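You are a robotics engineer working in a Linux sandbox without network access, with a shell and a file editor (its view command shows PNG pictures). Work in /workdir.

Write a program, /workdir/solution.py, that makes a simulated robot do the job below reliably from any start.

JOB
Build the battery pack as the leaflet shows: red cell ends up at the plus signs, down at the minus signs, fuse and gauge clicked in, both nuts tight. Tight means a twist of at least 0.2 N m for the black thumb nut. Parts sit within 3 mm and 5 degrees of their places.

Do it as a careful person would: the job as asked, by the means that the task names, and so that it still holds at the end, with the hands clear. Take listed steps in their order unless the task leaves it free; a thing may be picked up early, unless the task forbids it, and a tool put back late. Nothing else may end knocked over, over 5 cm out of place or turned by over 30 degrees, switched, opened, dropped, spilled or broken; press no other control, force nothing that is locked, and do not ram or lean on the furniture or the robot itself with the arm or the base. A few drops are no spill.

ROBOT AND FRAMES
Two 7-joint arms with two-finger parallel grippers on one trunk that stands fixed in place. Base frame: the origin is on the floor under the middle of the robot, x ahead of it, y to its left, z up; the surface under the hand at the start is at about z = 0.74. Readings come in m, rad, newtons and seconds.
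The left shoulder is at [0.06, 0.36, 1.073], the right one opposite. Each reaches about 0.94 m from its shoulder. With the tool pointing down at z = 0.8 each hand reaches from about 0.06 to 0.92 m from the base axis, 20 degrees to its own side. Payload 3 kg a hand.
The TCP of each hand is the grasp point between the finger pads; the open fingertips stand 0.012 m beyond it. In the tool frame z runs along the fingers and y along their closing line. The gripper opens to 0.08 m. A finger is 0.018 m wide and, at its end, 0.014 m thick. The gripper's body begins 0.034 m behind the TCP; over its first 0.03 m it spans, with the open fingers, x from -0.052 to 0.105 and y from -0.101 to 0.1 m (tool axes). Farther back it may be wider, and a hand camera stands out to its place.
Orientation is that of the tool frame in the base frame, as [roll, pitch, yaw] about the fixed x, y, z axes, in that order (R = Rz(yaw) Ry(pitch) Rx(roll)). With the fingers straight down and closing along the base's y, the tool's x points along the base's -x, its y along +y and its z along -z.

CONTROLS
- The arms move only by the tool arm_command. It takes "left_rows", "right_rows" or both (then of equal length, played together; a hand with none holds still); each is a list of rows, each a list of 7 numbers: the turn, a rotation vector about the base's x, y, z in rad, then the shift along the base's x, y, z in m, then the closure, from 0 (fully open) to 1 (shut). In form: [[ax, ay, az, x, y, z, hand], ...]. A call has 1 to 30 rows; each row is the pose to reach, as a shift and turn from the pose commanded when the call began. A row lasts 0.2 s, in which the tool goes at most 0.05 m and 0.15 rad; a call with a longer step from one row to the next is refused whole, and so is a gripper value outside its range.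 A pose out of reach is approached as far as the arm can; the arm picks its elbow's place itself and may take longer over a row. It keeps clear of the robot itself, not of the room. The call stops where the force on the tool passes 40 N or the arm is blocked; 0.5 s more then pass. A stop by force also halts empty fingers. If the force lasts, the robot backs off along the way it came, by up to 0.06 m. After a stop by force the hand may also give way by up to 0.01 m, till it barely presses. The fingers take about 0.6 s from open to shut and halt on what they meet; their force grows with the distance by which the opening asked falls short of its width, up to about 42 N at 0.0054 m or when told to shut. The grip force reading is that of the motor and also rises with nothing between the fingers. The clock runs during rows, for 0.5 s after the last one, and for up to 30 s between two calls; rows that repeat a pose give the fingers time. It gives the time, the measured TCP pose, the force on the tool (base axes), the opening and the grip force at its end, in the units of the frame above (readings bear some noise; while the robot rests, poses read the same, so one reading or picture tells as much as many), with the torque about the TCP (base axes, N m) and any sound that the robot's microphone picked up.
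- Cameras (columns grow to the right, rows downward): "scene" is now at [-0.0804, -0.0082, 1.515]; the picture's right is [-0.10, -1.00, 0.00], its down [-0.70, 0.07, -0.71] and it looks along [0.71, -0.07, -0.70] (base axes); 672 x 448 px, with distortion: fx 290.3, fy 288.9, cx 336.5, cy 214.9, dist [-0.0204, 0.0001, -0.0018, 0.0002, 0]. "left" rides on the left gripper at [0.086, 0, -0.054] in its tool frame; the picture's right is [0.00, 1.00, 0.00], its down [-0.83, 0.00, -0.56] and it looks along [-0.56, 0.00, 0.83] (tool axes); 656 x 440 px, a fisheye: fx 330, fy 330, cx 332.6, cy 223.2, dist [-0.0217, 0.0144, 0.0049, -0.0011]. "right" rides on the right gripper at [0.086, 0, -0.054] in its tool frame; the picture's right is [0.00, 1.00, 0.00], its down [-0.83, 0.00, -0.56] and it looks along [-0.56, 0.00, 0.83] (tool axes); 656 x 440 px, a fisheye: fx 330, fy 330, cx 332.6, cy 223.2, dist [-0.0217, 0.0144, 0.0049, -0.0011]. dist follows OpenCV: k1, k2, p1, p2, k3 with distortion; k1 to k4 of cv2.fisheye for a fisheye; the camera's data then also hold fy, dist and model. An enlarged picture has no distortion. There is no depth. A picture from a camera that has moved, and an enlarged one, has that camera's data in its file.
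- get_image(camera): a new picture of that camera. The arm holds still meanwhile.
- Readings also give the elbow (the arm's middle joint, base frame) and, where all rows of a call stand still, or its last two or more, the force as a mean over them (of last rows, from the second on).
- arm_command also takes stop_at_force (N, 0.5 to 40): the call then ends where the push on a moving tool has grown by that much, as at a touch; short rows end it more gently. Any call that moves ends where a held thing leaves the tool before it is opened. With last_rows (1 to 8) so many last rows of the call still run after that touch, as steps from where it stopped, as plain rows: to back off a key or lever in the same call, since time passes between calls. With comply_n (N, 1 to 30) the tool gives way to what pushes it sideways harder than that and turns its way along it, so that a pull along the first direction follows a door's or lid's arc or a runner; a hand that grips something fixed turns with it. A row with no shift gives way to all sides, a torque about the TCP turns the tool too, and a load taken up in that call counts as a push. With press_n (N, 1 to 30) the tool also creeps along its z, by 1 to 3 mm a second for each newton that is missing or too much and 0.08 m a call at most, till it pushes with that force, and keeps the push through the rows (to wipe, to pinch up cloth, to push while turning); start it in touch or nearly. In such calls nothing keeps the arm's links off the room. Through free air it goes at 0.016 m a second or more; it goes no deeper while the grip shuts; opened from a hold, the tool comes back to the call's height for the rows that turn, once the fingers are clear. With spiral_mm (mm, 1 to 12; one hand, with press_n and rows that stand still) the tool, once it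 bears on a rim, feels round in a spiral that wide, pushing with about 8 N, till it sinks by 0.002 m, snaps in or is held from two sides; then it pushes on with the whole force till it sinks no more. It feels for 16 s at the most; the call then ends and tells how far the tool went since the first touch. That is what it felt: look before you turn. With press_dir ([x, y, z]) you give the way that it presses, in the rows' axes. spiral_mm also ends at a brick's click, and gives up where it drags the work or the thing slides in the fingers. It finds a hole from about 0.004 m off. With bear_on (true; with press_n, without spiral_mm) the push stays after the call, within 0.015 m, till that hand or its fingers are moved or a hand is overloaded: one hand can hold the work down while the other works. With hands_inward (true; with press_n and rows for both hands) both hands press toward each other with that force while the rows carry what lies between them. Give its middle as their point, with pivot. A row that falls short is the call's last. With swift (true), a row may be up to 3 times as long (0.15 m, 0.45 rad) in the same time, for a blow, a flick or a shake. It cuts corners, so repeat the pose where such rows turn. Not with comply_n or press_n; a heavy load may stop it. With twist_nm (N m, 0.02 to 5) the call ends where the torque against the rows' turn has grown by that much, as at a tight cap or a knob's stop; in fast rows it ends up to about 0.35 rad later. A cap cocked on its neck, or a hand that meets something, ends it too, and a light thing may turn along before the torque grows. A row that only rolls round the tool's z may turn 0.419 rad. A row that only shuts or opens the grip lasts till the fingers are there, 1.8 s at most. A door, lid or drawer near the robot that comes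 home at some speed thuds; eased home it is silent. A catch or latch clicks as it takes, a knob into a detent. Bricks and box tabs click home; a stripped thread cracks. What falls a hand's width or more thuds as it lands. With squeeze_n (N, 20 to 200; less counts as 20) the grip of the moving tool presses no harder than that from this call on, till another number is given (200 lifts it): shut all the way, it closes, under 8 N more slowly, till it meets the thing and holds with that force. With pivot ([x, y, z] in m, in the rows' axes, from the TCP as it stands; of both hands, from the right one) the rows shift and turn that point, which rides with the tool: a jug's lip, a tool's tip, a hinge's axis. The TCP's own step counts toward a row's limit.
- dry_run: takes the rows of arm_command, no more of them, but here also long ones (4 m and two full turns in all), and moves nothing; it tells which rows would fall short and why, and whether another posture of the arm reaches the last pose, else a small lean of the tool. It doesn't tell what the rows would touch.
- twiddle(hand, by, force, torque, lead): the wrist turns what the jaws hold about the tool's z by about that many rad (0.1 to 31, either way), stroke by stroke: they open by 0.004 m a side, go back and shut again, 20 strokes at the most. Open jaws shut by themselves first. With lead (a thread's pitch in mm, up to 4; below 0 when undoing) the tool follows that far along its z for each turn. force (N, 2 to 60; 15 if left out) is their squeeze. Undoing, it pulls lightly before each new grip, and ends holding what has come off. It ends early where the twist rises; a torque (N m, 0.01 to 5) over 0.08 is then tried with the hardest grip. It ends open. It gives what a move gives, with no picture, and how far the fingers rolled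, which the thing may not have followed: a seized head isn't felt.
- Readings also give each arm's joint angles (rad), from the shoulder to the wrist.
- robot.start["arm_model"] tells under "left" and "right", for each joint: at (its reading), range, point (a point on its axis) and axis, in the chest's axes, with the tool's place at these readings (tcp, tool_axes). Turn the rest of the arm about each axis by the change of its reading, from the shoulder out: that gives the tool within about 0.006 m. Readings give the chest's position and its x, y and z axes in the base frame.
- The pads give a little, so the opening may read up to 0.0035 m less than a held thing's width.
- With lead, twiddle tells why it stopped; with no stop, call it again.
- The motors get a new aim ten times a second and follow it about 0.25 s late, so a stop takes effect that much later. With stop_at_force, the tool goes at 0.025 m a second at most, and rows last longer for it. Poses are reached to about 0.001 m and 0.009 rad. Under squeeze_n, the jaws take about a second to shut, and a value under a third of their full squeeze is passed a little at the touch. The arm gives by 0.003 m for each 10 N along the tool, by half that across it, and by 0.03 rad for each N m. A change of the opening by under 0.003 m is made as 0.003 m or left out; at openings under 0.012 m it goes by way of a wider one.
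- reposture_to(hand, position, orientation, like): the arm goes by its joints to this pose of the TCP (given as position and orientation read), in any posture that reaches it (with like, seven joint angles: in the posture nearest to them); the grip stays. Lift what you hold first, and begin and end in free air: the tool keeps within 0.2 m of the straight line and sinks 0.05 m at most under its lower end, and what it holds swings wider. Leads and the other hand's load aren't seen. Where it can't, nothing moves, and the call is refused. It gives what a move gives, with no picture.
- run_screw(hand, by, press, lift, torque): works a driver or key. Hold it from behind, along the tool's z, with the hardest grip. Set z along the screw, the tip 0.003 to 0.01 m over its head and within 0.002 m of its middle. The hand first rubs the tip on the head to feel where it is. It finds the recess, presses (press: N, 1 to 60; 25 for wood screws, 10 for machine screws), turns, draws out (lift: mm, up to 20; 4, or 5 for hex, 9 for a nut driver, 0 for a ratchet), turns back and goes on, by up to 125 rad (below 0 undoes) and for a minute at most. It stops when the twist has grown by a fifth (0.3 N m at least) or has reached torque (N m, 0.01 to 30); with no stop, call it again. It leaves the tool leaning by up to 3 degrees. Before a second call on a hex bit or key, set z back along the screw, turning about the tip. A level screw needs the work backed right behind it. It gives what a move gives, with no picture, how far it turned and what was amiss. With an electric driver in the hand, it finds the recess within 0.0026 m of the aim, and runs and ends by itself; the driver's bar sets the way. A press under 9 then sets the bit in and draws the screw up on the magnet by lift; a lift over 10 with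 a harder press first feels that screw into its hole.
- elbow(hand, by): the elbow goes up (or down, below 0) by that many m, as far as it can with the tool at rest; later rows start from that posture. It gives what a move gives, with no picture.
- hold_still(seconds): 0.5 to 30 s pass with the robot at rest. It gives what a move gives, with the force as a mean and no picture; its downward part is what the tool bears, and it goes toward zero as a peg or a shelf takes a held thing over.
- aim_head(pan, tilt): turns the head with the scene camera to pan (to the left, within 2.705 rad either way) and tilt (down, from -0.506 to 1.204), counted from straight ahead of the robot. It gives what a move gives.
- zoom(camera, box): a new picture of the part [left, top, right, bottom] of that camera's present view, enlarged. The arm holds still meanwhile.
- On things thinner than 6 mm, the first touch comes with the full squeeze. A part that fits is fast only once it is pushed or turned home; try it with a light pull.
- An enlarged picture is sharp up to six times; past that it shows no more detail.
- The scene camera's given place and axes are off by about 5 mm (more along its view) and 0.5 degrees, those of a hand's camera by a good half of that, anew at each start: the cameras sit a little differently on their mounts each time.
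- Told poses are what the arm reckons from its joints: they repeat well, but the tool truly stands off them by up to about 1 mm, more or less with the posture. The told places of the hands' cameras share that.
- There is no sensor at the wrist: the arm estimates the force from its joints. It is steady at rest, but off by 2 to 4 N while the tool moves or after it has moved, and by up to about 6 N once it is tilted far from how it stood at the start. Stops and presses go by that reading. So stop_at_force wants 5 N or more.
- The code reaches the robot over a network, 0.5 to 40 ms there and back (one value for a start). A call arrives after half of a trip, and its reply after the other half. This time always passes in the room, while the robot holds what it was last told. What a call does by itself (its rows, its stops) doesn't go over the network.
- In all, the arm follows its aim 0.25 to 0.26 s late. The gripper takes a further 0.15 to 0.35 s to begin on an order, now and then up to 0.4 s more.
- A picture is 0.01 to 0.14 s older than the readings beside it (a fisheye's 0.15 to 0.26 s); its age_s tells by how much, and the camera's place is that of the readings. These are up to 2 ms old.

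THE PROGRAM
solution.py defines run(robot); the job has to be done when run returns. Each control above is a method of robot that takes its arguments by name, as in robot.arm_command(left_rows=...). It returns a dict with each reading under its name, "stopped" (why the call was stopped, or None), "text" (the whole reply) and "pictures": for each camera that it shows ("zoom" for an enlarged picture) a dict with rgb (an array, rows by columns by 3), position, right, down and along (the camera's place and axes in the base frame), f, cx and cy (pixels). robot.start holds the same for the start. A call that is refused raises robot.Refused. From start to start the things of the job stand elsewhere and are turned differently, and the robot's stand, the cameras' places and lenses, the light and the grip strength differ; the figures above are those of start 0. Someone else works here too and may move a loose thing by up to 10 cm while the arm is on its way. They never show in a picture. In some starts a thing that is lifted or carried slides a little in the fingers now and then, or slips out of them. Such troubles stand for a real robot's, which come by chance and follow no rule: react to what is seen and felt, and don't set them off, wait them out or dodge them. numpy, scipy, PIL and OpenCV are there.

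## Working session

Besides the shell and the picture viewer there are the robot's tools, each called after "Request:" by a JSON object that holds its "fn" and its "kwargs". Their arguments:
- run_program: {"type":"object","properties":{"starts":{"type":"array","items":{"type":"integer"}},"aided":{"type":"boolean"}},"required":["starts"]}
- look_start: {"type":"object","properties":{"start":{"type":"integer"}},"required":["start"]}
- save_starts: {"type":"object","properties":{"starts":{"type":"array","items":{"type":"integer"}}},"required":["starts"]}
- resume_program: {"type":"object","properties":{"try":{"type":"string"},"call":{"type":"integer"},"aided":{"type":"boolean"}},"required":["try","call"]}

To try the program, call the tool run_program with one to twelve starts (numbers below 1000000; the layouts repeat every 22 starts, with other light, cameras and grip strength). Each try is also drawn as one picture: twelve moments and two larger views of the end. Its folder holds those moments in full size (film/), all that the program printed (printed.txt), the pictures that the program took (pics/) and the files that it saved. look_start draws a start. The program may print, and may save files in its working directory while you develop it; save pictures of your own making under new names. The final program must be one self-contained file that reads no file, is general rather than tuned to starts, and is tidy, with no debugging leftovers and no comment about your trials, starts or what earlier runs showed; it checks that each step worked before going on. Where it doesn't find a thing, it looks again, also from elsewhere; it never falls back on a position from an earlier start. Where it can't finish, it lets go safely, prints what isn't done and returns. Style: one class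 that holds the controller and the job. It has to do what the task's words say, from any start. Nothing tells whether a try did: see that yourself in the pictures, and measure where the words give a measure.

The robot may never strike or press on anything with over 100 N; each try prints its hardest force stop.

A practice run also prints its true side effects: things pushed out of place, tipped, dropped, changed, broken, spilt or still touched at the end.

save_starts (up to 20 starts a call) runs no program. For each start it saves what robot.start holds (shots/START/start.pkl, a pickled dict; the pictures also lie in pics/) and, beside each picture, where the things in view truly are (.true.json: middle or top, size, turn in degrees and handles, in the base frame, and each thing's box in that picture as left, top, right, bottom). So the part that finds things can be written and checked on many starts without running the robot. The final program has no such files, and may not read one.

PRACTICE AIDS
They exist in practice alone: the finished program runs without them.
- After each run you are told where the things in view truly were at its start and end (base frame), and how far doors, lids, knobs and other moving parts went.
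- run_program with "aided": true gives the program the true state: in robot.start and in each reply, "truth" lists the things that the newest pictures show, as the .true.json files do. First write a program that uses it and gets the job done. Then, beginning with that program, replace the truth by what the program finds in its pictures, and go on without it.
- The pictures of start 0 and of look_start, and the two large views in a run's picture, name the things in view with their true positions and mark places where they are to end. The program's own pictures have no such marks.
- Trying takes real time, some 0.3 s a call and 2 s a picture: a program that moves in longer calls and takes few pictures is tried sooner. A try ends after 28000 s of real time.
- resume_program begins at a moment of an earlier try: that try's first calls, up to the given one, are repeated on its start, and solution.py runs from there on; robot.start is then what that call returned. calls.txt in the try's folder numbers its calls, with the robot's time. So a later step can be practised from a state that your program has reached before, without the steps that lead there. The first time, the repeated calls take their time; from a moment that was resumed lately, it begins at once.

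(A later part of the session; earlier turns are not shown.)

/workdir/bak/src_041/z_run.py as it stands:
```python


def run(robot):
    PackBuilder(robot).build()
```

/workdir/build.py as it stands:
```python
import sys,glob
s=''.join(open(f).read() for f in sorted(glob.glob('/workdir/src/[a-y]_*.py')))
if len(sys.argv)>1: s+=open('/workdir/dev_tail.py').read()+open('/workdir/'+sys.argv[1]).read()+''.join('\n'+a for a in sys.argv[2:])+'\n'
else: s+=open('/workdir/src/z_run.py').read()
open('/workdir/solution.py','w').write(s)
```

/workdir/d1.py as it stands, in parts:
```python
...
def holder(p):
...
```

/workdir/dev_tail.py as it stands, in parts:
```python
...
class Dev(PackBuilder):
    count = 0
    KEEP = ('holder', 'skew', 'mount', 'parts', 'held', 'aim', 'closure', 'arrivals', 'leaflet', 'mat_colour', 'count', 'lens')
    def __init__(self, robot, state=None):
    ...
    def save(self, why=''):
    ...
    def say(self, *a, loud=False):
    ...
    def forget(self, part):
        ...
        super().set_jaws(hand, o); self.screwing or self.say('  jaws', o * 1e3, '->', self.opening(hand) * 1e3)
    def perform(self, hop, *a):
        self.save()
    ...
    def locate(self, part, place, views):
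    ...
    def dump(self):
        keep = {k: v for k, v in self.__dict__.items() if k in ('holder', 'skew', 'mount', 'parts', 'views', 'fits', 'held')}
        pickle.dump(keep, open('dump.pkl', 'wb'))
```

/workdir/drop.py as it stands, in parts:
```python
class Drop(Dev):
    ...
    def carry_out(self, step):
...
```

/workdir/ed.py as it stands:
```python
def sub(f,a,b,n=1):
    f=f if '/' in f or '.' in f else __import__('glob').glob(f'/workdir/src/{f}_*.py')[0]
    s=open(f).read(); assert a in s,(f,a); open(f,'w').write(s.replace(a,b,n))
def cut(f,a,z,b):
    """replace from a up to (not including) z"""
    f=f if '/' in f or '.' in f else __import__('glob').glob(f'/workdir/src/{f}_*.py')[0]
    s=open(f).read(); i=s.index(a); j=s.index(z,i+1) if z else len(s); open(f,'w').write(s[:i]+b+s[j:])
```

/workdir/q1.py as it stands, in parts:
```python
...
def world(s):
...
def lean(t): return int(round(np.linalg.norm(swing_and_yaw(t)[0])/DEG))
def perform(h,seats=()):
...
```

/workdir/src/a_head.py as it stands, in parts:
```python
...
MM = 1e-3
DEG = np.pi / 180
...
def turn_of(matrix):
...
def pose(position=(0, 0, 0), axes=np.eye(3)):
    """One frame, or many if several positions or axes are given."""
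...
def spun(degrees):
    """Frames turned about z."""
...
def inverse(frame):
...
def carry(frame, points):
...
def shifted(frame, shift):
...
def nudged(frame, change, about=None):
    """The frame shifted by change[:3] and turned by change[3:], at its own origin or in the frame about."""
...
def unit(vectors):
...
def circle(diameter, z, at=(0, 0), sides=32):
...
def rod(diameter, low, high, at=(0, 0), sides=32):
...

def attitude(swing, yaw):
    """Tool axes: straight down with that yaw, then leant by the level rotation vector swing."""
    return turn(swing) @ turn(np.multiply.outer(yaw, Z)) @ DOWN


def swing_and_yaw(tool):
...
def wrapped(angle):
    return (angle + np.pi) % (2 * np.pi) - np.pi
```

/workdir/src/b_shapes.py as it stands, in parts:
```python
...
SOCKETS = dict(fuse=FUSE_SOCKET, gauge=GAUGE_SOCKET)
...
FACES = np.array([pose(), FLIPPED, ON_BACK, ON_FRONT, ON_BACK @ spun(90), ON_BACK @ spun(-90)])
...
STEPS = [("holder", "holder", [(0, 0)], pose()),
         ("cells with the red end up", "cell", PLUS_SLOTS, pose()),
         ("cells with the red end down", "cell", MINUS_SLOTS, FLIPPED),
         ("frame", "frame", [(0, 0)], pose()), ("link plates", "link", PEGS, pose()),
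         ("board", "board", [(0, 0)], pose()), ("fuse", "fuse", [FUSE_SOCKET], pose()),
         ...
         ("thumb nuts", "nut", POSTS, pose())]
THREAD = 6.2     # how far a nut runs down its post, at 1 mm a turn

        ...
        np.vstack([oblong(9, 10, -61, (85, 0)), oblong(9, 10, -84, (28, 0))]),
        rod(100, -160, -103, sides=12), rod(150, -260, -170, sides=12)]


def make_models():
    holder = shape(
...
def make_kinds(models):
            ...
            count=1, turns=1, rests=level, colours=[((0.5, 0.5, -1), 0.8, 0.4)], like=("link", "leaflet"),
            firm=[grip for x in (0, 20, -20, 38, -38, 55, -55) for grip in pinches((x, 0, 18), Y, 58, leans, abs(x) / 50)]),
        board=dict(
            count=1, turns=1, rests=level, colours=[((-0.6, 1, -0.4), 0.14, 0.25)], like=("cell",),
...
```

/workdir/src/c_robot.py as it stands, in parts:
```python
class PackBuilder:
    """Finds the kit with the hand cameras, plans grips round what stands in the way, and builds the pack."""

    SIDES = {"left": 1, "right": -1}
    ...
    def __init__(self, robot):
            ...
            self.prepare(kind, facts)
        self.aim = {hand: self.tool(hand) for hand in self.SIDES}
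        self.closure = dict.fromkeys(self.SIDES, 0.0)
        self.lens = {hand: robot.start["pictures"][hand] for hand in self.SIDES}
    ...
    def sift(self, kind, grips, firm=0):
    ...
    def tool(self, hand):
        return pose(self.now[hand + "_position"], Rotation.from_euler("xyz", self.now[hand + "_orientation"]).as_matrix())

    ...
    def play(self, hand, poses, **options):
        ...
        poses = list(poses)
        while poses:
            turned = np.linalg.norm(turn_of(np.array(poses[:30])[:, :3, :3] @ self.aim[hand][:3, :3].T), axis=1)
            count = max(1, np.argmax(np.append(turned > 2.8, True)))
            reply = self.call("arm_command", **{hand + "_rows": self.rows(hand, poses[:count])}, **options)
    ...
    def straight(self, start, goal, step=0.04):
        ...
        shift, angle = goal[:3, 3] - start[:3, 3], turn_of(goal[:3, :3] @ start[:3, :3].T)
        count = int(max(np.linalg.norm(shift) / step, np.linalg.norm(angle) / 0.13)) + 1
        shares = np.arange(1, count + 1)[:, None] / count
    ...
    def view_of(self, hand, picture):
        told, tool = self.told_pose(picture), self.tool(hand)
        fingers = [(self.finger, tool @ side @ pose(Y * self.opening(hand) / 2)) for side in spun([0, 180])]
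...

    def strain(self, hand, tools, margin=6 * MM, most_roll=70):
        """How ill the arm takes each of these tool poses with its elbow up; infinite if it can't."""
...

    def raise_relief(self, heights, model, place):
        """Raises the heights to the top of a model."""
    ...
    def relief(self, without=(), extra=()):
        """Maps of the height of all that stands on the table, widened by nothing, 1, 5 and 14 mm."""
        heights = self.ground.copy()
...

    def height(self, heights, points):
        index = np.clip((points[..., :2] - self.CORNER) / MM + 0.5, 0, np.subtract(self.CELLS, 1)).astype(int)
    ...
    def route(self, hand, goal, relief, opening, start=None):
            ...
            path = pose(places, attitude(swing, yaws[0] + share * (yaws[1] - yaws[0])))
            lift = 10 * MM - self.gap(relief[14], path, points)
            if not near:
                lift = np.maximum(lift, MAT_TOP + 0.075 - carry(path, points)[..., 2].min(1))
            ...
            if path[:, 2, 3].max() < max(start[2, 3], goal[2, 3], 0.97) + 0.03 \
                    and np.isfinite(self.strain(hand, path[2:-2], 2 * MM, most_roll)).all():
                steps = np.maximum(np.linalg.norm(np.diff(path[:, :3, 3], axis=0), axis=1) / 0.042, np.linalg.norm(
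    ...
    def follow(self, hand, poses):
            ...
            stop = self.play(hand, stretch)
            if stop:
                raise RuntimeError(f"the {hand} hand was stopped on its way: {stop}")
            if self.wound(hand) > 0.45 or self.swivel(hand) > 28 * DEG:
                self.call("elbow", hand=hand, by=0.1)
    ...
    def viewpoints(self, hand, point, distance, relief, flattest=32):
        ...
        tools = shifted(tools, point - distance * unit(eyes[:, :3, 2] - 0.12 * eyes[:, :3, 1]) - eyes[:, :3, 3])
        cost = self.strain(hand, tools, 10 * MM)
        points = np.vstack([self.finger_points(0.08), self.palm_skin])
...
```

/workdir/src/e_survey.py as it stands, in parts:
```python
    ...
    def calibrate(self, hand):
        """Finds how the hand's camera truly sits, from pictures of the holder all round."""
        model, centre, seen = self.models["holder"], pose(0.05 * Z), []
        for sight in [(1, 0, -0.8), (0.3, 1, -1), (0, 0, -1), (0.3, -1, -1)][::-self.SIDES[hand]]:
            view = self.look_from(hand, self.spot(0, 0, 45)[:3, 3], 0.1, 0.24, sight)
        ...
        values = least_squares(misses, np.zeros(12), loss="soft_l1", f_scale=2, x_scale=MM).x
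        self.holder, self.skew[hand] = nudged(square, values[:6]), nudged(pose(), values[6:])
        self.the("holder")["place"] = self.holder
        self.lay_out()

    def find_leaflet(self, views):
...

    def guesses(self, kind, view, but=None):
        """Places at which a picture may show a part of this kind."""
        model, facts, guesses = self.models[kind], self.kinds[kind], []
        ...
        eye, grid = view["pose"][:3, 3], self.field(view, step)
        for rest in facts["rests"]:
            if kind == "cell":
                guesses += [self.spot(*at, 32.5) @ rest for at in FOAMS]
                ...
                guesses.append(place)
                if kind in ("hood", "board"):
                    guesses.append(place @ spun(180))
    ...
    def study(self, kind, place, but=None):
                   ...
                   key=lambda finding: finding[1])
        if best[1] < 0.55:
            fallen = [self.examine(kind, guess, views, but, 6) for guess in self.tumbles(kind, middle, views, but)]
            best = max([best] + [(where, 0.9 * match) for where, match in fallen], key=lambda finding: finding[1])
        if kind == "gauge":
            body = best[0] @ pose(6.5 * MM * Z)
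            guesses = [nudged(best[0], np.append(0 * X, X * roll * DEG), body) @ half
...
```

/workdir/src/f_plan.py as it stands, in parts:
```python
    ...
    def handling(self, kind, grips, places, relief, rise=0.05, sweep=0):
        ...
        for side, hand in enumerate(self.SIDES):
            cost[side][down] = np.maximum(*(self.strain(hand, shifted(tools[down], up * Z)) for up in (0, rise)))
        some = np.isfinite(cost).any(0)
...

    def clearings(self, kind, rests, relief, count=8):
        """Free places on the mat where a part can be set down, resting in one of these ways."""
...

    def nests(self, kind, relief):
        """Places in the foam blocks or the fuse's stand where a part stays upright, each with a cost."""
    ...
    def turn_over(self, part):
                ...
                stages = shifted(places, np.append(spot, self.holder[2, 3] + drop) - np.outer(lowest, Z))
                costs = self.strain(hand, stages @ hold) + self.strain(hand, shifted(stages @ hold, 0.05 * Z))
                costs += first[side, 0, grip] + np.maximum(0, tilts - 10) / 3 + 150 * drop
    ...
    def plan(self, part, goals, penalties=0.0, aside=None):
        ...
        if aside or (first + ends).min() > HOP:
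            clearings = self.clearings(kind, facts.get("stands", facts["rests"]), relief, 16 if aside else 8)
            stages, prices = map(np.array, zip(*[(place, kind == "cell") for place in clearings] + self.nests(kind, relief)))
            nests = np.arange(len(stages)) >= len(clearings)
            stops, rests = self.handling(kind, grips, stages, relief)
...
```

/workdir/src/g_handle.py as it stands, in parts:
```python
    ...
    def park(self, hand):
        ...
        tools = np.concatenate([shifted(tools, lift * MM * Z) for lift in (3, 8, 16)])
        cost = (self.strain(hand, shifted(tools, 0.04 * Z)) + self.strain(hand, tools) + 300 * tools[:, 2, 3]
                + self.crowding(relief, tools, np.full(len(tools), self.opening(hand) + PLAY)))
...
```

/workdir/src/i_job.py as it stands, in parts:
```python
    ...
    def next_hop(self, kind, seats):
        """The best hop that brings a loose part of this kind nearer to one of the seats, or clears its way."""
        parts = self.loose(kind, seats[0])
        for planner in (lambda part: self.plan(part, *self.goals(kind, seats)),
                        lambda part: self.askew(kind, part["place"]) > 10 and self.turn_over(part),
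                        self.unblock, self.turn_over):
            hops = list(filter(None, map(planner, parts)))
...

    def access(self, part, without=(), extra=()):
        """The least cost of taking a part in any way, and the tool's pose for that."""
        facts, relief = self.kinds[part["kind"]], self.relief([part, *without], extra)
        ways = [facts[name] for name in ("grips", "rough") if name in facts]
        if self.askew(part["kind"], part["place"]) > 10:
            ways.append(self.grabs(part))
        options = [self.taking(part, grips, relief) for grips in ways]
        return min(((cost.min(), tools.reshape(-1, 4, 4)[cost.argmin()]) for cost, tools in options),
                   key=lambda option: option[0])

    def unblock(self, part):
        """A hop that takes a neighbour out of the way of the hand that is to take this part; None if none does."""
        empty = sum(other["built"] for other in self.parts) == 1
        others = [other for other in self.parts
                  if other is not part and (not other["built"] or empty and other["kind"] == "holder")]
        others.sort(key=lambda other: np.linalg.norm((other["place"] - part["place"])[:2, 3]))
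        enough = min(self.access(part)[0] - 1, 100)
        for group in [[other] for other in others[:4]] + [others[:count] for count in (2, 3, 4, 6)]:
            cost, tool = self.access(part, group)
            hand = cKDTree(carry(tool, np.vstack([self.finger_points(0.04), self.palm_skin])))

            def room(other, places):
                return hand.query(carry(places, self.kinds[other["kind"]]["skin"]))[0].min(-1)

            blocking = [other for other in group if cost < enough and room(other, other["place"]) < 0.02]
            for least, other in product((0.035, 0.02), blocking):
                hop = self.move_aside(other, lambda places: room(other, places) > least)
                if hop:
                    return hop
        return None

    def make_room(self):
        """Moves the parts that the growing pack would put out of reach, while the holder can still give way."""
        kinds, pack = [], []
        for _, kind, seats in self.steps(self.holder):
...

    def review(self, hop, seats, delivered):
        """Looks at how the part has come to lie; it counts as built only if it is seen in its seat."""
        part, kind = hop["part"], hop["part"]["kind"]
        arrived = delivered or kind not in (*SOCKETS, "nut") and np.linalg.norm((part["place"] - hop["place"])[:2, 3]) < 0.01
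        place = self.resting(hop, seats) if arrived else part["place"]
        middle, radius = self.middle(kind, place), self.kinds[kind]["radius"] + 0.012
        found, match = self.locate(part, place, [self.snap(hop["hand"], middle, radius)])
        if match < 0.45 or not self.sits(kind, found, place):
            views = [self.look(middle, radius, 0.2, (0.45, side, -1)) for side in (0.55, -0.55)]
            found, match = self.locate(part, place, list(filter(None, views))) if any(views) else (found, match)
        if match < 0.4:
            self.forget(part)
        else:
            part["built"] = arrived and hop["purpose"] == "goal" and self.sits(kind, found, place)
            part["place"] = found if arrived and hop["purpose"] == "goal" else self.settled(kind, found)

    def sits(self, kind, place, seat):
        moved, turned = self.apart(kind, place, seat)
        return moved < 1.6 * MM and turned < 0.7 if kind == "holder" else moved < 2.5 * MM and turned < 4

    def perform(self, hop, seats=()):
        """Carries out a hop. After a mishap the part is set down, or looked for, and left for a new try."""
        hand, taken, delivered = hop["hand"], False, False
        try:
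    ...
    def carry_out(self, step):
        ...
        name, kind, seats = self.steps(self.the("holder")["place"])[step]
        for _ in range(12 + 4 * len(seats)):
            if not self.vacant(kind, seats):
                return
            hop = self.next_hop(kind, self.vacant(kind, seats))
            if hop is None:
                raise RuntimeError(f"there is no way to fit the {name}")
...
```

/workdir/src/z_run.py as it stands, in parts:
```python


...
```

View /workdir/start0/pics/000_scene.png

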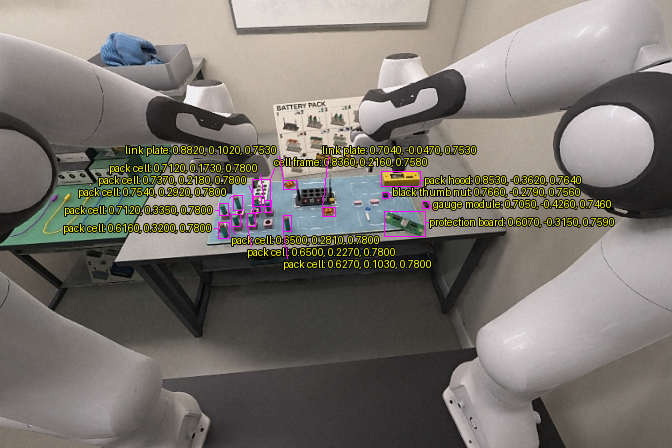

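```bash
cd /workdir && cat > w4.py <<'E'
from ed import *
# wrist model
sub('b','''        rod(100, -160, -103, sides=12), rod(150, -260, -170, sides=12)]
''','''        rod(100, -160, -103, sides=12), rod(150, -260, -170, sides=12)]
# The wrist and the forearm as balls of this radius, at so many m along the wrist's hinge and along the forearm.
BALL, BALLS = 0.05, np.array([(0, 0), (0.04, 0), (0.08, 0), (0.08, -0.06), (0.08, -0.12), (0, -0.12)])
''')
cut('c','    def strain(self','    def raise_relief','''    def posture(self, hand, tools):
        """The arm at each of these tool poses with its elbow up: the places of the balls that stand for its wrist,
        how far it is from full stretch, and the wrist's bend (a sine), roll and twist (in degrees)."""
        along = tools[:, :3, 2]
        flange = tools[:, :3, 3] - 0.207 * along - self.shoulder(hand)
        offset = 0 * along
        for _ in range(4):
            wrist = flange - 0.088 * offset
            span, outward = np.linalg.norm(wrist, axis=1), unit(wrist * [1, 1, 0])
            pitch = (np.arccos(np.clip((span ** 2 + 0.0476) / (0.7856 * span), -1, 1))
                     - np.arcsin(wrist[:, 2] / span) + 0.2116)
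            forearm = outward * np.cos(pitch)[:, None] - np.outer(np.sin(pitch), Z)
            normal, hinge = np.cross(Z, outward), np.cross(forearm, along)
            bend = (hinge * normal).sum(1)
            hinge = unit(hinge * np.sign(bend)[:, None] + 0.15 * normal)
            offset = unit(np.cross(along, hinge))
        wrist = flange - 0.088 * offset
        inward = self.SIDES[hand] * np.cross(along, offset)
        balls = (self.shoulder(hand) + wrist)[:, None] + BALLS @ np.stack([inward, forearm], 1)
        roll = np.arccos(np.clip((hinge * normal).sum(1), -1, 1))
        twist = np.arctan2(-(offset * tools[:, :3, 1]).sum(1), -(offset * tools[:, :3, 0]).sum(1))
        twist = abs(wrapped(twist + self.SIDES[hand] * 45 * DEG))
        return balls, 0.7194 - np.linalg.norm(wrist, axis=1), bend, roll / DEG, twist / DEG

    def headroom(self, relief, balls):
        """How high the wrist stands over the things below it."""
        return (balls[..., 2] - self.height(relief["ball"], balls)).min(-1)

    def strain(self, hand, tools, relief, margin=6 * MM, most_roll=70):
        """How ill the arm takes each of these tool poses; infinite if it can't, or if the wrist would touch things."""
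        balls, spare, bend, roll, twist = self.posture(hand, tools)
        room = self.headroom(relief, balls)
        cost = (np.maximum(0, (22 * MM - spare) / (16 * MM)) ** 2 + np.minimum(0, (bend + 0.25) / 0.15) ** 2
                + (roll / 85) ** 2 + (roll / 65) ** 8 + 0.3 * (twist / 150) ** 4 + (twist / 152) ** 20
                + np.maximum(0, (30 * MM - room) / (15 * MM)) ** 2)
        able = (spare > margin) & (room > margin) & (bend > -0.48) & (roll < most_roll) & (twist < 152)
        return np.where(able, cost, np.inf)

''')
cut('c','        """Maps of the height of all','    def height(self','''        """Maps of the height of all that stands on the table, widened by nothing, 1, 5 and 14 mm,
        and of the least height for the middle of one of the wrist's balls."""
        heights = self.ground.copy()
        for model, place in [self.item(part) for part in self.parts
                             if not any(part is other for other in without)] + list(extra):
            self.raise_relief(heights, model, place)
        maps = {reach: widened(heights, reach) for reach in (0, 1, 5, 14)}
        coarse = maps[14][2::5, 2::5]
        maps["ball"] = np.maximum(widened(coarse, 5) + BALL, widened(coarse, 9) + 0.7 * BALL).repeat(5, 0).repeat(5, 1)
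        return maps

''')
sub('a','''



def attitude''','''

def widened(heights, reach):
    return cv2.dilate(heights, cv2.getStructuringElement(cv2.MORPH_ELLIPSE, (2 * reach + 1,) * 2))


def attitude''')
sub('a','''    return (angle + np.pi) % (2 * np.pi) - np.pi
''','''    return (angle + np.pi) % (2 * np.pi) - np.pi


''')
sub('c','class PackBuilder','\n\nclass PackBuilder')
sub('c','''            lift = 10 * MM - self.gap(relief[14], path, points)
''','''            lift = np.maximum(10 * MM - self.gap(relief[14], path, points),
                              35 * MM - self.headroom(relief, self.posture(hand, path)[0]))
''')
sub('c','self.strain(hand, path[2:-2], 2 * MM, most_roll)','self.strain(hand, path[2:-2], relief, 2 * MM, most_roll)')
sub('c','self.strain(hand, tools, 10 * MM)','self.strain(hand, tools, relief, 10 * MM)')
sub('f','self.strain(hand, shifted(tools[down], up * Z)) for up in (0, rise)))','self.strain(hand, shifted(tools[down], up * Z), relief)\n                                            for up in (0, rise)))')
sub('f','costs = self.strain(hand, stages @ hold) + self.strain(hand, shifted(stages @ hold, 0.05 * Z))','costs = sum(self.strain(hand, shifted(stages @ hold, up * Z), relief) for up in (0, 0.05))')
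sub('g','cost = (self.strain(hand, shifted(tools, 0.04 * Z)) + self.strain(hand, tools) + 300 * tools[:, 2, 3]','cost = (sum(self.strain(hand, shifted(tools, up * Z), relief) for up in (0, 0.04)) + 300 * tools[:, 2, 3]')
# stop on the way
sub('c','''            if stop:
                raise RuntimeError(f"the {hand} hand was stopped on its way''','''            if stop:
                self.rise(hand, 0.04)
                raise RuntimeError(f"the {hand} hand was stopped on its way''')
# long first row
sub('c','''        while poses:
            turned =''','''        while poses:
            poses = self.straight(self.aim[hand], poses[0], 0.048)[:-1] + poses
            turned =''')
sub('c','np.linalg.norm(angle) / 0.13)) + 1','np.linalg.norm(angle) / 0.135)) + 1')
# offset between the arms
sub('c','''        self.aim = {hand: self.tool(hand) for hand in self.SIDES}
''','''        self.offset = {hand: np.zeros(3) for hand in self.SIDES}
        self.aim = {hand: self.tool(hand) for hand in self.SIDES}
''')
sub('c','''        return pose(self.now[hand + "_position"], Rotation.from_euler("xyz", self.now[hand + "_orientation"]).as_matrix())''',
'''        axes = Rotation.from_euler("xyz", self.now[hand + "_orientation"]).as_matrix()
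        return pose(self.now[hand + "_position"] + self.offset[hand], axes)''')
sub('c','told, tool = self.told_pose(picture), self.tool(hand)','told, tool = shifted(self.told_pose(picture), self.offset[hand]), self.tool(hand)')
sub('e','''        """Finds how the hand's camera truly sits, from pictures of the holder all round."""''','''        """Finds how the hand's camera truly sits, from pictures of the holder all round.

        The right arm's readings fix the holder's place; the left arm's are made to agree with them there."""''')
sub('e','''        self.holder, self.skew[hand] = nudged(square, values[:6]), nudged(pose(), values[6:])
        self.the("holder")["place"] = self.holder
        self.lay_out()
''','''        place, self.skew[hand] = nudged(square, values[:6]), nudged(pose(), values[6:])
        if hand == "right":
            self.holder = self.the("holder")["place"] = place
            self.lay_out()
        self.offset[hand] = (self.holder - place)[:3, 3]
        self.aim[hand] = shifted(self.aim[hand], self.offset[hand])
''')
sub('dev_tail.py',"KEEP = ('holder', 'skew',","KEEP = ('holder', 'offset', 'skew',")
sub('dev_tail.py',"if k in ('holder', 'skew',","if k in ('holder', 'offset', 'skew',")
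# access / unblock
cut('i','    def access(self','    def make_room','''    def access(self, part, without=(), extra=()):
        """The least cost of taking a part in any way, with the hand and the tool's pose for that."""
        facts, relief = self.kinds[part["kind"]], self.relief([part, *without], extra)
        ways = [facts[name] for name in ("grips", "rough") if name in facts]
        if self.askew(part["kind"], part["place"]) > 10:
            ways.append(self.grabs(part))
        options = [(cost.min(), hand, tools.reshape(-1, 4, 4)[cost.argmin()]) for grips in ways
                   for hand, cost, tools in zip(self.SIDES, *self.taking(part, grips, relief))]
        return min(options, key=lambda option: option[0])

    def unblock(self, part):
        """A hop that takes a neighbour out of the way of the hand that is to take this part; None if none does."""
        empty = sum(other["built"] for other in self.parts) == 1
        others = [other for other in self.parts
                  if other is not part and (not other["built"] or empty and other["kind"] == "holder")]
        others.sort(key=lambda other: np.linalg.norm((other["place"] - part["place"])[:2, 3]))
        enough = min(self.access(part)[0] - 1, 100)
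        for group in [[other] for other in others[:4]] + [others[:count] for count in (2, 3, 4, 6, None)]:
            cost, hand, tool = self.access(part, group)
            fingers = cKDTree(carry(tool, np.vstack([self.finger_points(0.04), self.palm_skin])))
            wrist = cKDTree(self.posture(hand, tool[None])[0][0])

            def room(other, places):
                points = carry(places, self.kinds[other["kind"]]["skin"])
                return np.minimum(fingers.query(points)[0], wrist.query(points)[0] - BALL - 0.01).min(-1)

            blocking = [other for other in group if cost < enough and room(other, other["place"]) < 0.02]
            for least, other in product((0.035, 0.02), blocking):
                hop = self.move_aside(other, lambda places: room(other, places) > least)
                if hop:
                    return hop
        return None

''')
# review
cut('i','    def review(self','    def perform','''    def review(self, hop, seats, delivered):
        """Looks at how the part has come to lie; it counts as built only if it is seen in its seat."""
        part, kind = hop["part"], hop["part"]["kind"]
        near = np.linalg.norm((part["place"] - hop["place"])[:2, 3]) < 0.01
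        arrived = delivered or near and kind not in FASTENERS
        place = self.resting(hop, seats) if arrived else part["place"]
        middle, radius = self.middle(kind, place), self.kinds[kind]["radius"] + 0.012
        found, match = self.locate(part, place, [self.snap(hop["hand"], middle, radius)])
        aloft = not arrived and self.gap(self.relief([part])[5], place, self.kinds[kind]["skin"]) > 0.02
        if not aloft and (match < 0.45 or not self.sits(kind, found, place)):
            views = [self.look(middle, radius, 0.2, (0.45, side, -1)) for side in (0.55, -0.55)]
            found, match = self.locate(part, place, list(filter(None, views))) if any(views) else (found, match)
        if match < 0.4 or aloft:
            self.forget(part)
        else:
            part["built"] = arrived and hop["purpose"] == "goal" and self.sits(kind, found, place)
            part["place"] = found if arrived and hop["purpose"] == "goal" else self.settled(kind, found)

    def sits(self, kind, place, seat):
        moved, turned = self.apart(kind, place, seat)
        return moved < 2.5 * MM and turned < 0.7 if kind == "holder" else moved < 4 * MM and turned < 5

''')
sub('b','''THREAD = 6.2 ''','''FASTENERS = ("fuse", "gauge", "nut")     # these are home only once they have clicked or are tight
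THREAD = 6.2 ''')
sub('i','''        for _ in range(12 + 4 * len(seats)):
            if not self.vacant''','''        for _ in range(12 + 4 * len(seats)):
            for part in self.loose(kind, seats[0]):
                part["built"] = kind not in FASTENERS and any(
                    self.sits(kind, part["place"], seat) for seat in self.vacant(kind, seats))
            if not self.vacant''')
sub('i','''        parts = self.loose(kind, seats[0])
        for planner''','''        parts = self.loose(kind, seats[0])
        parts = [part for part in parts if part["place"][2, 3] > self.holder[2, 3] + 0.037
                 and np.linalg.norm((part["place"] - seats[0])[:2, 3]) < 0.1] or parts
        for planner''')
# mix-ups, faces
sub('e','if kind in ("hood", "board"):','if kind in LOPSIDED:')
sub('b','''FASTENERS = (''','''LOPSIDED = ("holder", "board", "hood")   # these look much the same, but are not, when turned end for end
FASTENERS = (''')
sub('g','''        if match < 0.4:
            self.forget(part)
            return False
''','''        if kind in LOPSIDED and part["failed"]:
            reverse = self.examine(kind, place @ spun(180), [view], part, coloured=False)
            place, match = reverse if reverse[1] > match + 0.03 else (place, match)
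        if match < 0.4:
            self.forget(part)
            return False
''')
sub('g','if kind in LOPSIDED and part["failed"]:','if kind in LOPSIDED:')
sub('e','def guesses(self, kind, view, but=None):','def guesses(self, kind, view, but=None, rests=()):')
sub('e','''        """Places at which a picture may show a part of this kind."""''','''        """Places at which a picture may show a part of this kind, resting as usual or in these ways."""''')
sub('e','''        for rest in facts["rests"]:
            if kind == "cell":''','''        for rest in list(rests) or facts["rests"]:
            if kind == "cell":''')
sub('e','''        if best[1] < 0.55:
            fallen = [self.examine(kind, guess, views, but, 6) for guess in self.tumbles(kind, middle, views, but)]
''','''        if best[1] < 0.55:
            guesses = [guess for view in views if kind in SOCKETS for guess in self.guesses(kind, view, but, FACES)]
            fallen = [self.examine(kind, guess, views, but) for guess in guesses]
            fallen += [self.examine(kind, guess, views, but, 6) for guess in self.tumbles(kind, middle, views, but)]
''')
sub('b','''for grip in pinches((x, 0, 18), Y, 58, leans, abs(x) / 50)]),''','''
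                  for grip in pinches((x, 0, 18), Y, 58, leans, abs(x) / 50)],
            rough=[grip for roll in (7, 14, 21, -7, -14, -21)
                   for grip in pinches((0, 0, 14), Y, 58 + abs(roll) / 3, steep[:5], rolls=[roll])]),''')
sub('b','55, -55) \n','55, -55)\n')
E
python w4.py && for i in 0 1; do (OMP_NUM_THREADS=1 python q1.py $( [ $i = 0 ] && echo 0 2 4 6 8 10 || echo 1 3 5 7 9) > v/q1_$i.txt 2>&1 &) ; done; sleep 240; cat v/q1_0.txt v/q1_1.txt
```

```text
0 17 s |3s| fraL14/14(0.1) linL30/30(1.6) linL31/31~>s(5.1) linR0/0(0.2) boaR19/22(1.7) fusL46/38>n(7.4) fusR14/14(0.2) gauR0/0>s(7.5) gauL45/45>n(4.4) gauL14/14(0.1) hooR7/7(0.8) nutR0/0(0.0) nutR22/22(0.9)
2 16 s |3s| fraL23/22(3.9) linL0/0(0.0) linL0/0(0.0) boaR0/0(0.0) fusR30/30~>s(10.8) fusR50/37>n(6.4) fusR0/0(0.0) gauR50/40>n(7.6) gauR7/7(0.0) hooR1/0(0.0) nutR0/0(0.0) nutR7/7(0.1)
4 25 s |8s| celL0/0>n(3.1) celL30/30(3.4) celL0/0>n(3.5) fraL22/22>s(6.8) fraR14/14(0.6) linR14/14(1.0) FAIL there is no way to fit the link plates boaR19/22(0.5) fusR0/0>s(10.3) fusR46/38>n(7.3) fusR14/14(0.5) gauR45/45>n(4.7) gauR0/0(0.5) hooR30/30>s(5.2) hooR14/14(1.8) nutR7/7(0.1) nutR30/30(1.7)
6 17 s |3s| fraL22/22(4.5) linR0/0(0.0) linR0/0(0.5) boaR12/7(0.2) fusR15/15>s(10.3) fusR46/38>n(7.1) fusR0/0(0.0) gauR15/15>s(8.0) gauL45/45>n(4.8) gauR0/0(0.0) hooR0/0(0.0) nutR0/0(0.0) nutR0/0(0.0)
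8 19 s |3s| fraL7/7(0.0) linL0/0(0.0) linL0/0(0.0) boaR11/7(0.3) fusR22/22~>s(11.5) fusL50/37>n(6.7) fusR0/0(0.0) gauR15/15>s(9.6) gauL45/45>n(4.3) gauL0/0(0.0) hooR0/0(0.0) nutR0/0(0.0) nutR22/22(1.3)
10 18 s |4s| fraL7/7(0.0) linL0/0(0.0) linR30/30(1.8) boaL14/14(0.1) fusR15/15>s(12.4) fusL50/37>n(8.0) fusR22/22(1.5) gauR15/15>s(9.1) gauL45/45>n(4.8) gauL0/0(0.0) hooR14/14>s(3.5) hooL7/7(0.0) nutR7/7(0.1) nutR0/0>s(3.0) nutL0/0(0.0)
1 21 s holL0/0>s(3.0) linR30/30>s(4.1) |7s| holL0/0(0.0) fraL14/14(0.1) linR0/0(0.1) linL0/0(0.2) boaR14/14(1.1) fusR22/22~>s(11.8) fusL50/37>n(6.5) fusR14/14(0.2) gauR15/15~>s(8.8) gauL45/45>n(4.4) gauL14/14(0.1) hooR14/14(0.1) nutR0/0(0.0) nutR22/22(0.9)
3 19 s |3s| fraL7/7(0.0) linL0/0(0.0) linL0/0(0.0) boaR12/7(0.2) fusL22/22~>s(10.5) fusL50/37>n(6.5) fusR0/0(0.0) gauR0/0>s(7.8) gauL45/45>n(4.8) gauL0/0(0.0) hooR0/0(0.0) nutR0/0(0.0) nutR0/0(0.0)
5 16 s linR7/7>s(4.3) |4s| fraL14/14>s(3.4) fraR7/7(0.0) linR0/0(0.0) linR0/0(0.0) boaR6/0(0.1) fusR22/22~>s(11.1) fusR50/37>n(7.1) fusR0/0(0.0) gauR0/0>s(8.4) gauR45/45>n(4.8) gauR14/14(0.4) hooR0/0(0.0) nutR0/0(0.0) nutR14/14(0.3)
7 17 s |3s| fraL7/7(0.0) linR7/7(0.1) linR0/0(0.5) boaR0/0(2.0) fusR15/15>s(12.4) fusR50/34>n(9.1) fusR0/0(0.0) gauR45/45>n(4.9) gauR0/0(0.0) hooR0/0(0.0) nutR0/0(0.0) nutR0/0(0.0)
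9 19 s |3s| fraL7/7(0.1) linL0/0(0.0) linL14/14(0.6) boaR0/0(0.0) fusR22/22~>s(11.0) fusR50/37>n(6.4) fusR0/0(0.0) gauR15/15~>s(8.2) gauL45/45>n(4.9) gauL0/0(0.0) hooR14/14(0.4) nutR0/0(0.0) nutR0/0(0.1)
```

```bash
cd /workdir && cat > w5.py <<'E'
import sys;sys.argv=['x'];exec(open('q1.py').read())
def loc(p): q=inverse(b.holder)@p;return (q[:3,3]*1e3).round(0)
world(4);L=max((p for p in b.parts if p['kind']=='link'),key=lambda p:p['place'][0,3])
for p in b.parts: print(p['kind'],loc(p['place']))
others=[p for p in b.parts if p is not L];H=b.the('holder')
for name,g in(('none',[]),('holder',[H]),('all',others)):
    c,h,t=b.access(L,g);print(name,c,h,lean(t),(carry(inverse(b.holder),b.posture(h,t[None])[0][0])*1e3).round(0).tolist())
c,hand,tool=b.access(L,[H])
fingers = cKDTree(carry(tool, np.vstack([b.finger_points(0.04), b.palm_skin])));wrist = cKDTree(b.posture(hand, tool[None])[0][0])
pl=b.clearings('holder',[pose()],b.relief([H]),16);pts=carry(pl,b.kinds['holder']['skin'])
for q,f,w in zip(pl,fingers.query(pts)[0].min(-1),wrist.query(pts)[0].min(-1)-BALL): print(loc(q),round(np.degrees(turn_of(inverse(b.holder)@q)[2])),round(f*1e3),round(w*1e3))
E
OMP_NUM_THREADS=1 python w5.py
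```

```text
holder [0. 0. 0.]
hood [270.  97.  -1.]
board [ 227. -144.    5.]
frame [-256.   59.    0.]
cell [-335.  -63.   32.]
cell [-173.  -63.   32.]
cell [-342. -162.   32.]
cell [-285.  -36.   32.]
cell [-248.  -29.   32.]
cell [-146. -170.   32.]
cell [-281. -125.   32.]
cell [-227. -125.   32.]
link [16. 83. -0.]
link [-103.  -95.    0.]
nut [ 419. -148.   -8.]
nut [342.  17.  -0.]
fuse [213.  -6.   3.]
gauge [388. -80.   5.]
none inf left 0 [[-27.0, 6.0, 222.0], [8.0, -14.0, 222.0], [43.0, -33.0, 222.0], [15.0, -83.0, 241.0], [-13.0, -132.0, 260.0], [-83.0, -93.0, 260.0]]
holder 2.3152792367586126 right 42 [[75.0, -112.0, 116.0], [41.0, -128.0, 105.0], [6.0, -145.0, 94.0], [19.0, -190.0, 131.0], [32.0, -236.0, 167.0], [101.0, -203.0, 189.0]]
all 2.3152792367586126 right 42 [[75.0, -112.0, 116.0], [41.0, -128.0, 105.0], [6.0, -145.0, 94.0], [19.0, -190.0, 131.0], [32.0, -236.0, 167.0], [101.0, -203.0, 189.0]]
[ 20. -80.   0.] 0 8 -20
[ 20. -80.   0.] 30 6 1
[ 20. -80.   0.] 60 7 -30
[ 20. -80.   0.] 90 6 -36
[ 20. -80.   0.] 120 5 -40
[ 20. -80.   0.] 150 16 -49
[ 20. -80.   0.] 180 8 -20
[ 20. -80.   0.] -150 6 1
[ 20. -80.   0.] -120 7 -31
[ 20. -80.   0.] -90 4 -36
[ 20. -80.   0.] -60 6 -41
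[ 20. -80.   0.] -30 16 -49
[  80. -100.    0.] 0 12 -16
[  80. -100.    0.] 30 20 -38
[  80. -100.    0.] 90 5 -2
[  80. -100.    0.] 120 9 2
[  80. -100.    0.] 150 9 9
[  80. -100.    0.] 180 13 -16
[  80. -100.    0.] -150 20 -38
[  80. -100.    0.] -90 5 -2
[  80. -100.    0.] -60 9 2
[  80. -100.    0.] -30 8 9
[ -30. -120.   -0.] 30 8 -9
[ -30. -120.   -0.] -150 6 -9
[140.  60.  -0.] 0 2 115
[140.  60.  -0.] 30 1 88
[140.  60.  -0.] 60 2 70
[140.  60.  -0.] 90 3 75
[140.  60.  -0.] 180 2 115
[140.  60.  -0.] -150 2 88
[140.  60.  -0.] -120 1 70
[140.  60.  -0.] -90 3 75
[  30. -140.   -0.] 0 39 -20
[  30. -140.   -0.] 180 39 -20
```

```bash
cd /workdir && cat > w4.py <<'E'
from ed import *
cut('f','    def clearings(self','    def nests(self','''    def clearings(self, kind, rests, relief, count=8, spacing=0.06):
        """Free places on the mat, clear of the holder's own, where a part can rest in one of these ways."""
        facts = self.kinds[kind]
        turns = self.holder @ spun(np.arange(0, 360 / facts["turns"], 30))
        level = np.uint8(abs(relief[0] - self.holder[2, 3]) < 1.5 * MM)
        grid = np.mgrid[-360:361:10, -170:121:10, 0:1].reshape(3, -1).T * MM
        spots = carry(self.holder, grid[(abs(grid[:, 0]) > 0.13) | (grid[:, 1] < -0.07)])
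        room = self.height(cv2.distanceTransform(level, cv2.DIST_L2, 5), spots) * MM
        score = np.minimum(room, facts["radius"] + 0.04) - 0.12 * np.linalg.norm(spots[:, :2] - (0.62, 0), axis=1)
        chosen = []
        for _ in range(count):
            chosen.append(spots[score.argmax()])
            score[np.linalg.norm(spots - chosen[-1], axis=1) < spacing] = -1
        places = np.concatenate([
            pose(np.array(chosen)[:, None] - carry(rest, self.models[kind]["extent"])[:, 2].min() * Z,
                 (turns @ rest)[:, :3, :3]).reshape(-1, 4, 4) for rest in rests])
        on_mat = (self.height(self.floor, carry(places, facts["skin"])) > self.holder[2, 3] - 2 * MM).all(1)
        apart = (abs(carry(inverse(self.holder) @ places, facts["skin"])[..., :2]) > (0.085, 0.042)).any(2).all(1)
        return places[on_mat & apart & (self.gap(relief[14], places, facts["skin"]) > -1.5 * MM)]

''')
sub('f','''            clearings = self.clearings(kind, facts.get("stands", facts["rests"]), relief, 16 if aside else 8)
            stages, prices = map(np.array, zip(*[(place, kind == "cell") for place in clearings] + self.nests(kind, relief)))
''','''            stands = facts.get("stands", facts["rests"])
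            clearings = self.clearings(kind, stands, relief, *((150, 0.019) if kind == "holder" else (16 if aside else 8,)))
            stages, prices = map(np.array, zip(*[(place, kind == "cell") for place in clearings] + self.nests(kind, relief)))
''')
E
python w4.py; sed -i 's/b.relief(\[H\]),16)/b.relief([H]),250,0.019)/; s/^for q,f,w in zip(\(.*\)): print/for q,f,w in zip(\1): min(f,w)>0.012 and print/' w5.py; OMP_NUM_THREADS=1 python w5.py | tail -n +22
```

```text
(no output)
```

```bash
cd /workdir && cat >> w5.py <<'E'
def draw(rel,extra=[]):
    g=np.mgrid[-450:450,-260:260,0:1].reshape(3,-1).T*MM;h=(b.height(rel[0],carry(b.holder,g))-b.holder[2,3]).reshape(900,520).T[::-1]
    im=cv2.applyColorMap(np.uint8(np.clip(h*2000+30,0,255)),cv2.COLORMAP_TURBO)[...,::-1].copy()
    for pts,r,c in extra:
        for q in carry(inverse(b.holder),pts)*1e3: cv2.circle(im,(int(q[0]+450),int(260-q[1])),r,c,1)
    Image.fromarray(im).resize((1350,780)).save('v/a.png')
hp=carry(tool,b.palm_skin);draw(b.relief(),[(hp[hp[:,2]<.748+.13],1,(255,255,255)),(b.posture(hand,tool[None])[0][0],50,(255,255,0)),(pl[:,:3,3],2,(255,0,255))])
print(len(pl))
E
OMP_NUM_THREADS=1 python w5.py | tail -n 1
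```

```text
62
```

View /workdir/v/a.png

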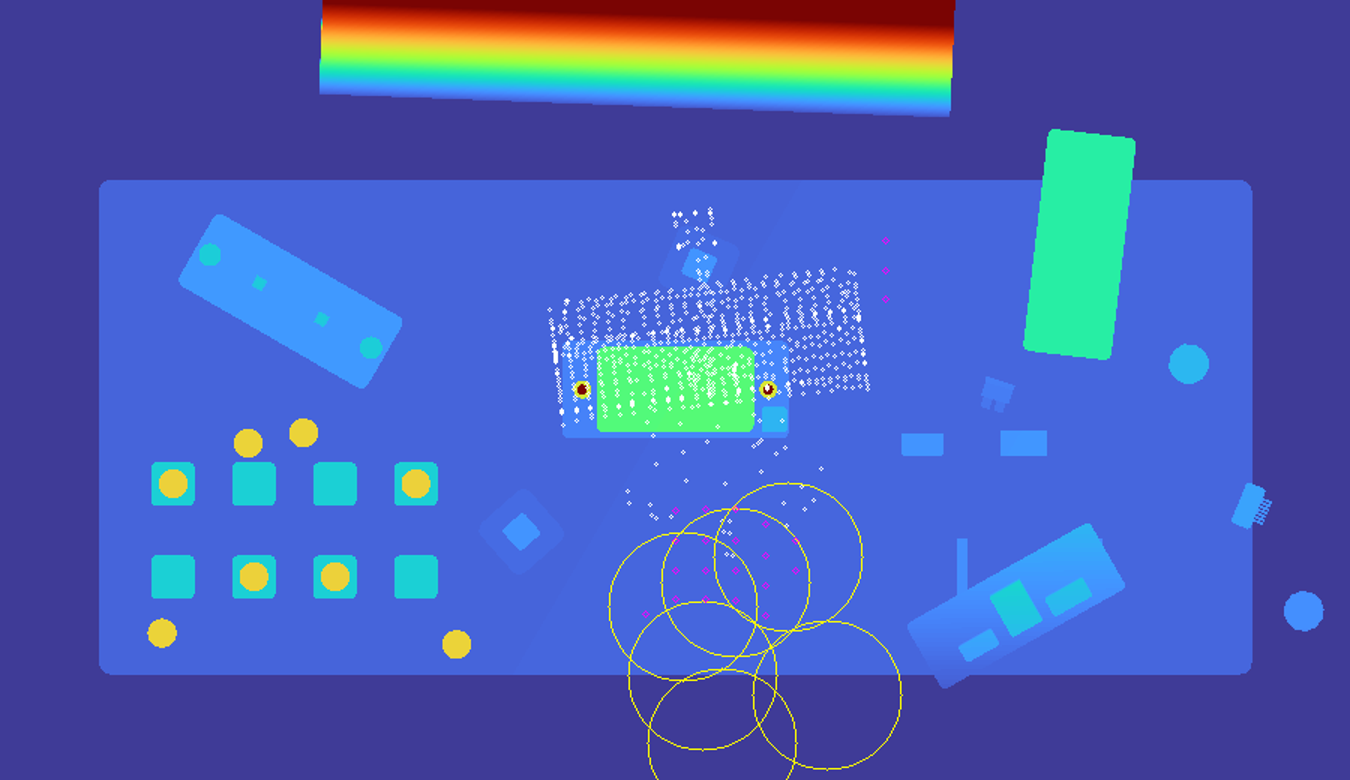

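```bash
cd /workdir && cat > w4.py <<'E'
from ed import *
sub('f','relief, count=8, spacing=0.06):','relief, count=8):')
sub('f','''        chosen = []
        for _ in range(count):
            chosen.append(spots[score.argmax()])
            score[np.linalg.norm(spots - chosen[-1], axis=1) < spacing] = -1
''','''        chosen = []
        for _ in range(count):
            chosen.append(spots[score.argmax()])
            score[np.linalg.norm(spots - chosen[-1], axis=1) < 0.17 / np.sqrt(count)] = -1
''')
sub('f','''        return places[on_mat & apart & (self.gap(relief[14], places, facts["skin"]) > -1.5 * MM)]''','''        return places[on_mat & apart & (self.gap(relief[5 if kind == "holder" else 14], places, facts["skin"]) > -1.5 * MM)]''')
sub('f','*((150, 0.019) if kind == "holder" else (16 if aside else 8,)))','900 if kind == "holder" else 24 if aside else 8)')
E
python w4.py; sed -i 's/b.relief(\[H\]),250,0.019)/b.relief([H]),900)/' w5.py; OMP_NUM_THREADS=1 python w5.py | tail -n +22 | tail -30;  OMP_NUM_THREADS=1 python q1.py 4 1
```

```text
[-140.   30.   -0.] 60 22 147
[-140.   30.   -0.] -120 22 147
[-140.   40.    0.] 60 26 153
[-140.   40.    0.] 90 33 132
[-140.   40.    0.] -120 26 153
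[-140.   40.    0.] -90 34 132
[-140.   60.    0.] 90 33 145
[-140.   60.    0.] -90 34 145
[-140.   50.    0.] 90 33 139
[-140.   50.    0.] -90 33 139
[310. -60.   0.] 120 134 167
[310. -60.   0.] -60 134 167
[320. -80.   0.] 120 147 170
[320. -80.   0.] -60 147 170
332
4 28 s holR7/7>s(3.1) linR42/42~>s(5.4) |11s| holR7/7(0.1) celL0/0>n(3.1) celL30/30(3.4) celL0/0>n(3.5) fraL22/22>s(8.6) fraR14/14(1.6) linR14/14(0.7) linR30/30(1.6) boaR19/22(0.5) fusR0/0>s(10.3) fusR46/38>n(7.3) fusR14/14(0.5) gauR45/45>n(4.7) gauR0/0(0.5) hooR30/30>s(5.2) hooR14/14(1.8) nutR7/7(0.1) nutR30/30(1.7)
1 26 s holL0/0>s(3.0) linR30/30>s(4.1) |11s| holL0/0(0.0) fraL14/14(0.1) linR0/0(0.1) linL0/0(0.2) boaR14/14(1.1) fusR22/22~>s(11.8) fusL50/37>n(6.5) fusR14/14(0.2) gauR15/15~>s(8.8) gauL45/45>n(4.4) gauL14/14(0.1) hooR14/14(0.1) nutR0/0(0.0) nutR22/22(0.9)
```

```bash
cd /workdir && cat > w6.py <<'E'
import sys;A=sys.argv[1:];sys.argv=['x'];exec(open('q1.py').read())
stands={'a':(0.775,-0.15),'b':(0.775,0.05),'c':(0.825,-0.05),'d':(0.675,0.05),'e':(0.725,-0.15)}
for a in A:
    s=int(a[1:]);world(s);d=np.append(np.subtract(stands[a[0]],b.holder[:2,3]),0)
    b.holder=shifted(b.holder,d);b.leaflet=(b.leaflet[0],shifted(b.leaflet[1],d))
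    for p in b.parts: p['place']=shifted(p['place'],d)
    b.lay_out();t=time.time();out=[];b.make_room();out.append('|')
    for step in range(len(STEPS)):
        try: b.carry_out(step)
        except RuntimeError as e:
            _,kind,seats=b.steps(b.holder)[step];out.append(f'FAIL {kind} '+str([(p['place'][:2,3]*1e3).round().tolist() for p in b.loose(kind,seats[0])]))
            for p,q in zip(b.loose(kind,seats[0]),b.vacant(kind,seats)): p.update(place=q,built=True)
    print(a,round(time.time()-t),'s',len(out),' '.join(o for o in out if 'FAIL' in o or o[:3]=='hol' or '~' in o and o[:3] not in('fus','gau')),flush=True)
E
(OMP_NUM_THREADS=1 nohup python w6.py {a,c}{0..10} > v/w6_0.txt 2>&1 &); (OMP_NUM_THREADS=1 nohup python w6.py {b,d,e}{0..10} > v/w6_1.txt 2>&1 &)
cat > w1.py <<'E'
def run(robot):
    b = Dev(robot, '/workdir/runs/041_start44/state83.pkl'); say = b.say; b.say = lambda *a, loud=False: say(*a, loud='elbow' not in a[0])
    f = b.kinds['hood']; grips, rough = f['grips'], f['rough']
    for roll in (21, 14, 7):
        f['grips'] = dict(grips, costs=grips['costs'] + 7)
        f['rough'] = b.sift('hood', [g for r in (roll, -roll) for g in pinches((0, 0, 14), Y, 58 + abs(r) / 3, [0], rolls=[r])])
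        hop = b.move_aside(b.the('hood'))
        if hop: b.perform(hop)
        else: print('no hop', roll)
    b.dump()
E
python build.py w1.py
```

```text
(no output)
```

Request:
{"fn": "resume_program", "kwargs": {"try": "041_start44", "call": 83}}

```text
start 44: the program ran to its end; ended at 170 s after 25 calls; force stops 0; side effects: none; picture: runs/043_start44/film.png
truly, at the start (base frame, m): pack cell middle [0.616, 0.32, 0.78], turned -173.0 degrees; pack cell middle [0.65, 0.281, 0.78], turned -90.0 degrees; pack cell middle [0.65, 0.227, 0.78], turned -90.0 degrees; pack cell middle [0.627, 0.103, 0.78], turned -4.0 degrees; pack cell middle [0.712, 0.335, 0.78], turned -90.0 degrees; pack cell middle [0.754, 0.292, 0.78], turned -77.0 degrees; pack cell middle [0.737, 0.218, 0.78], turned 151.0 degrees; pack cell middle [0.712, 0.173, 0.78], turned -90.0 degrees; cell frame middle [0.836, 0.216, 0.758], turned 178.0 degrees; link plate middle [0.704, -0.047, 0.753], turned 2.0 degrees; link plate middle [0.882, 0.102, 0.753], turned -54.0 degrees; protection board middle [0.607, -0.315, 0.759], turned 58.0 degrees; pack hood middle [0.853, -0.362, 0.764], turned -92.0 degrees; pack fuse middle [0.705, -0.201, 0.751], turned -123.0 degrees; gauge module middle [0.705, -0.426, 0.746], turned 9.0 degrees; black thumb nut middle [0.766, -0.279, 0.756], turned 34.0 degrees
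truly, at the end (base frame, m): pack cell middle [0.616, 0.32, 0.78], turned -173.0 degrees; pack cell middle [0.65, 0.281, 0.78], turned -90.0 degrees; pack cell middle [0.65, 0.227, 0.78], turned -90.0 degrees; pack cell middle [0.627, 0.103, 0.78], turned -4.0 degrees; pack cell middle [0.712, 0.335, 0.78], turned -90.0 degrees; pack cell middle [0.754, 0.292, 0.78], turned -77.0 degrees; pack cell middle [0.737, 0.218, 0.78], turned 151.0 degrees; pack cell middle [0.712, 0.173, 0.78], turned -90.0 degrees; cell frame middle [0.836, 0.216, 0.758], turned 178.0 degrees; link plate middle [0.704, -0.047, 0.753], turned 2.0 degrees; link plate middle [0.882, 0.102, 0.753], turned -54.0 degrees; protection board middle [0.607, -0.315, 0.759], turned 58.0 degrees; pack hood middle [0.888, -0.363, 0.764], turned -92.0 degrees; pack fuse middle [0.705, -0.201, 0.751], turned -122.0 degrees; gauge module middle [0.705, -0.426, 0.746], turned 9.0 degrees; black thumb nut middle [0.766, -0.279, 0.756], turned 34.0 degrees
[83] STATE 83 
[83] HOP hood right stage rough cost 17.04 lean 21 21 from [363.3  79.    0. ] tilt 0.1 yaw -2.4 real 2
[89]     fit hood v 89 0.98 moved [-0.3  0.7 -1. ] [-0.1 -0.   0. ]
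[89]     fit hood v 89 0.69 moved [-0. -0.  0.] [-0.   0.1  0. ]
[91]   lower  short -0.32 xy [ 0.3 -0.1] F [-0.3  0.7  2.2]
[92]   lower  short -0.12 xy [0.3 0.2] F [0.1 0.3 1.4]
[93]   jaws 0.00 -> 0.00
[94]   jaws 73.00 -> 73.30
[95]   ended [362.6  78.7  -0.9] tilt 0.0 yaw -2.4 
[95] STATE 95 
[95] HOP hood right stage rough cost 14.13 lean 14 14 from [362.6  78.7  -0.9] tilt 0.0 yaw -2.4 real 13
[103]     fit hood v 103 0.09 moved [1.6 0.2 0.3] [ 0.1 -0.8 -0.2]
[103]     fit hood v 103 0.09 moved [1.6 0.2 0.3] [ 0.1 -0.8 -0.2]
[103]     fit hood v 103 0.10 moved [ 0.1 -0.1 -0.1] [-0.  -0.6  0.3]
[103] FORGET hood [362.6  78.7  -0.9] tilt 0.0 yaw -2.4
[108]   now hood [364.5 113.7   0. ] tilt 0.1 yaw -2.1 missing []
[108]   ended [362.6  78.7  -0.9] tilt 0.0 yaw -2.4 
[108] no hop 7
```

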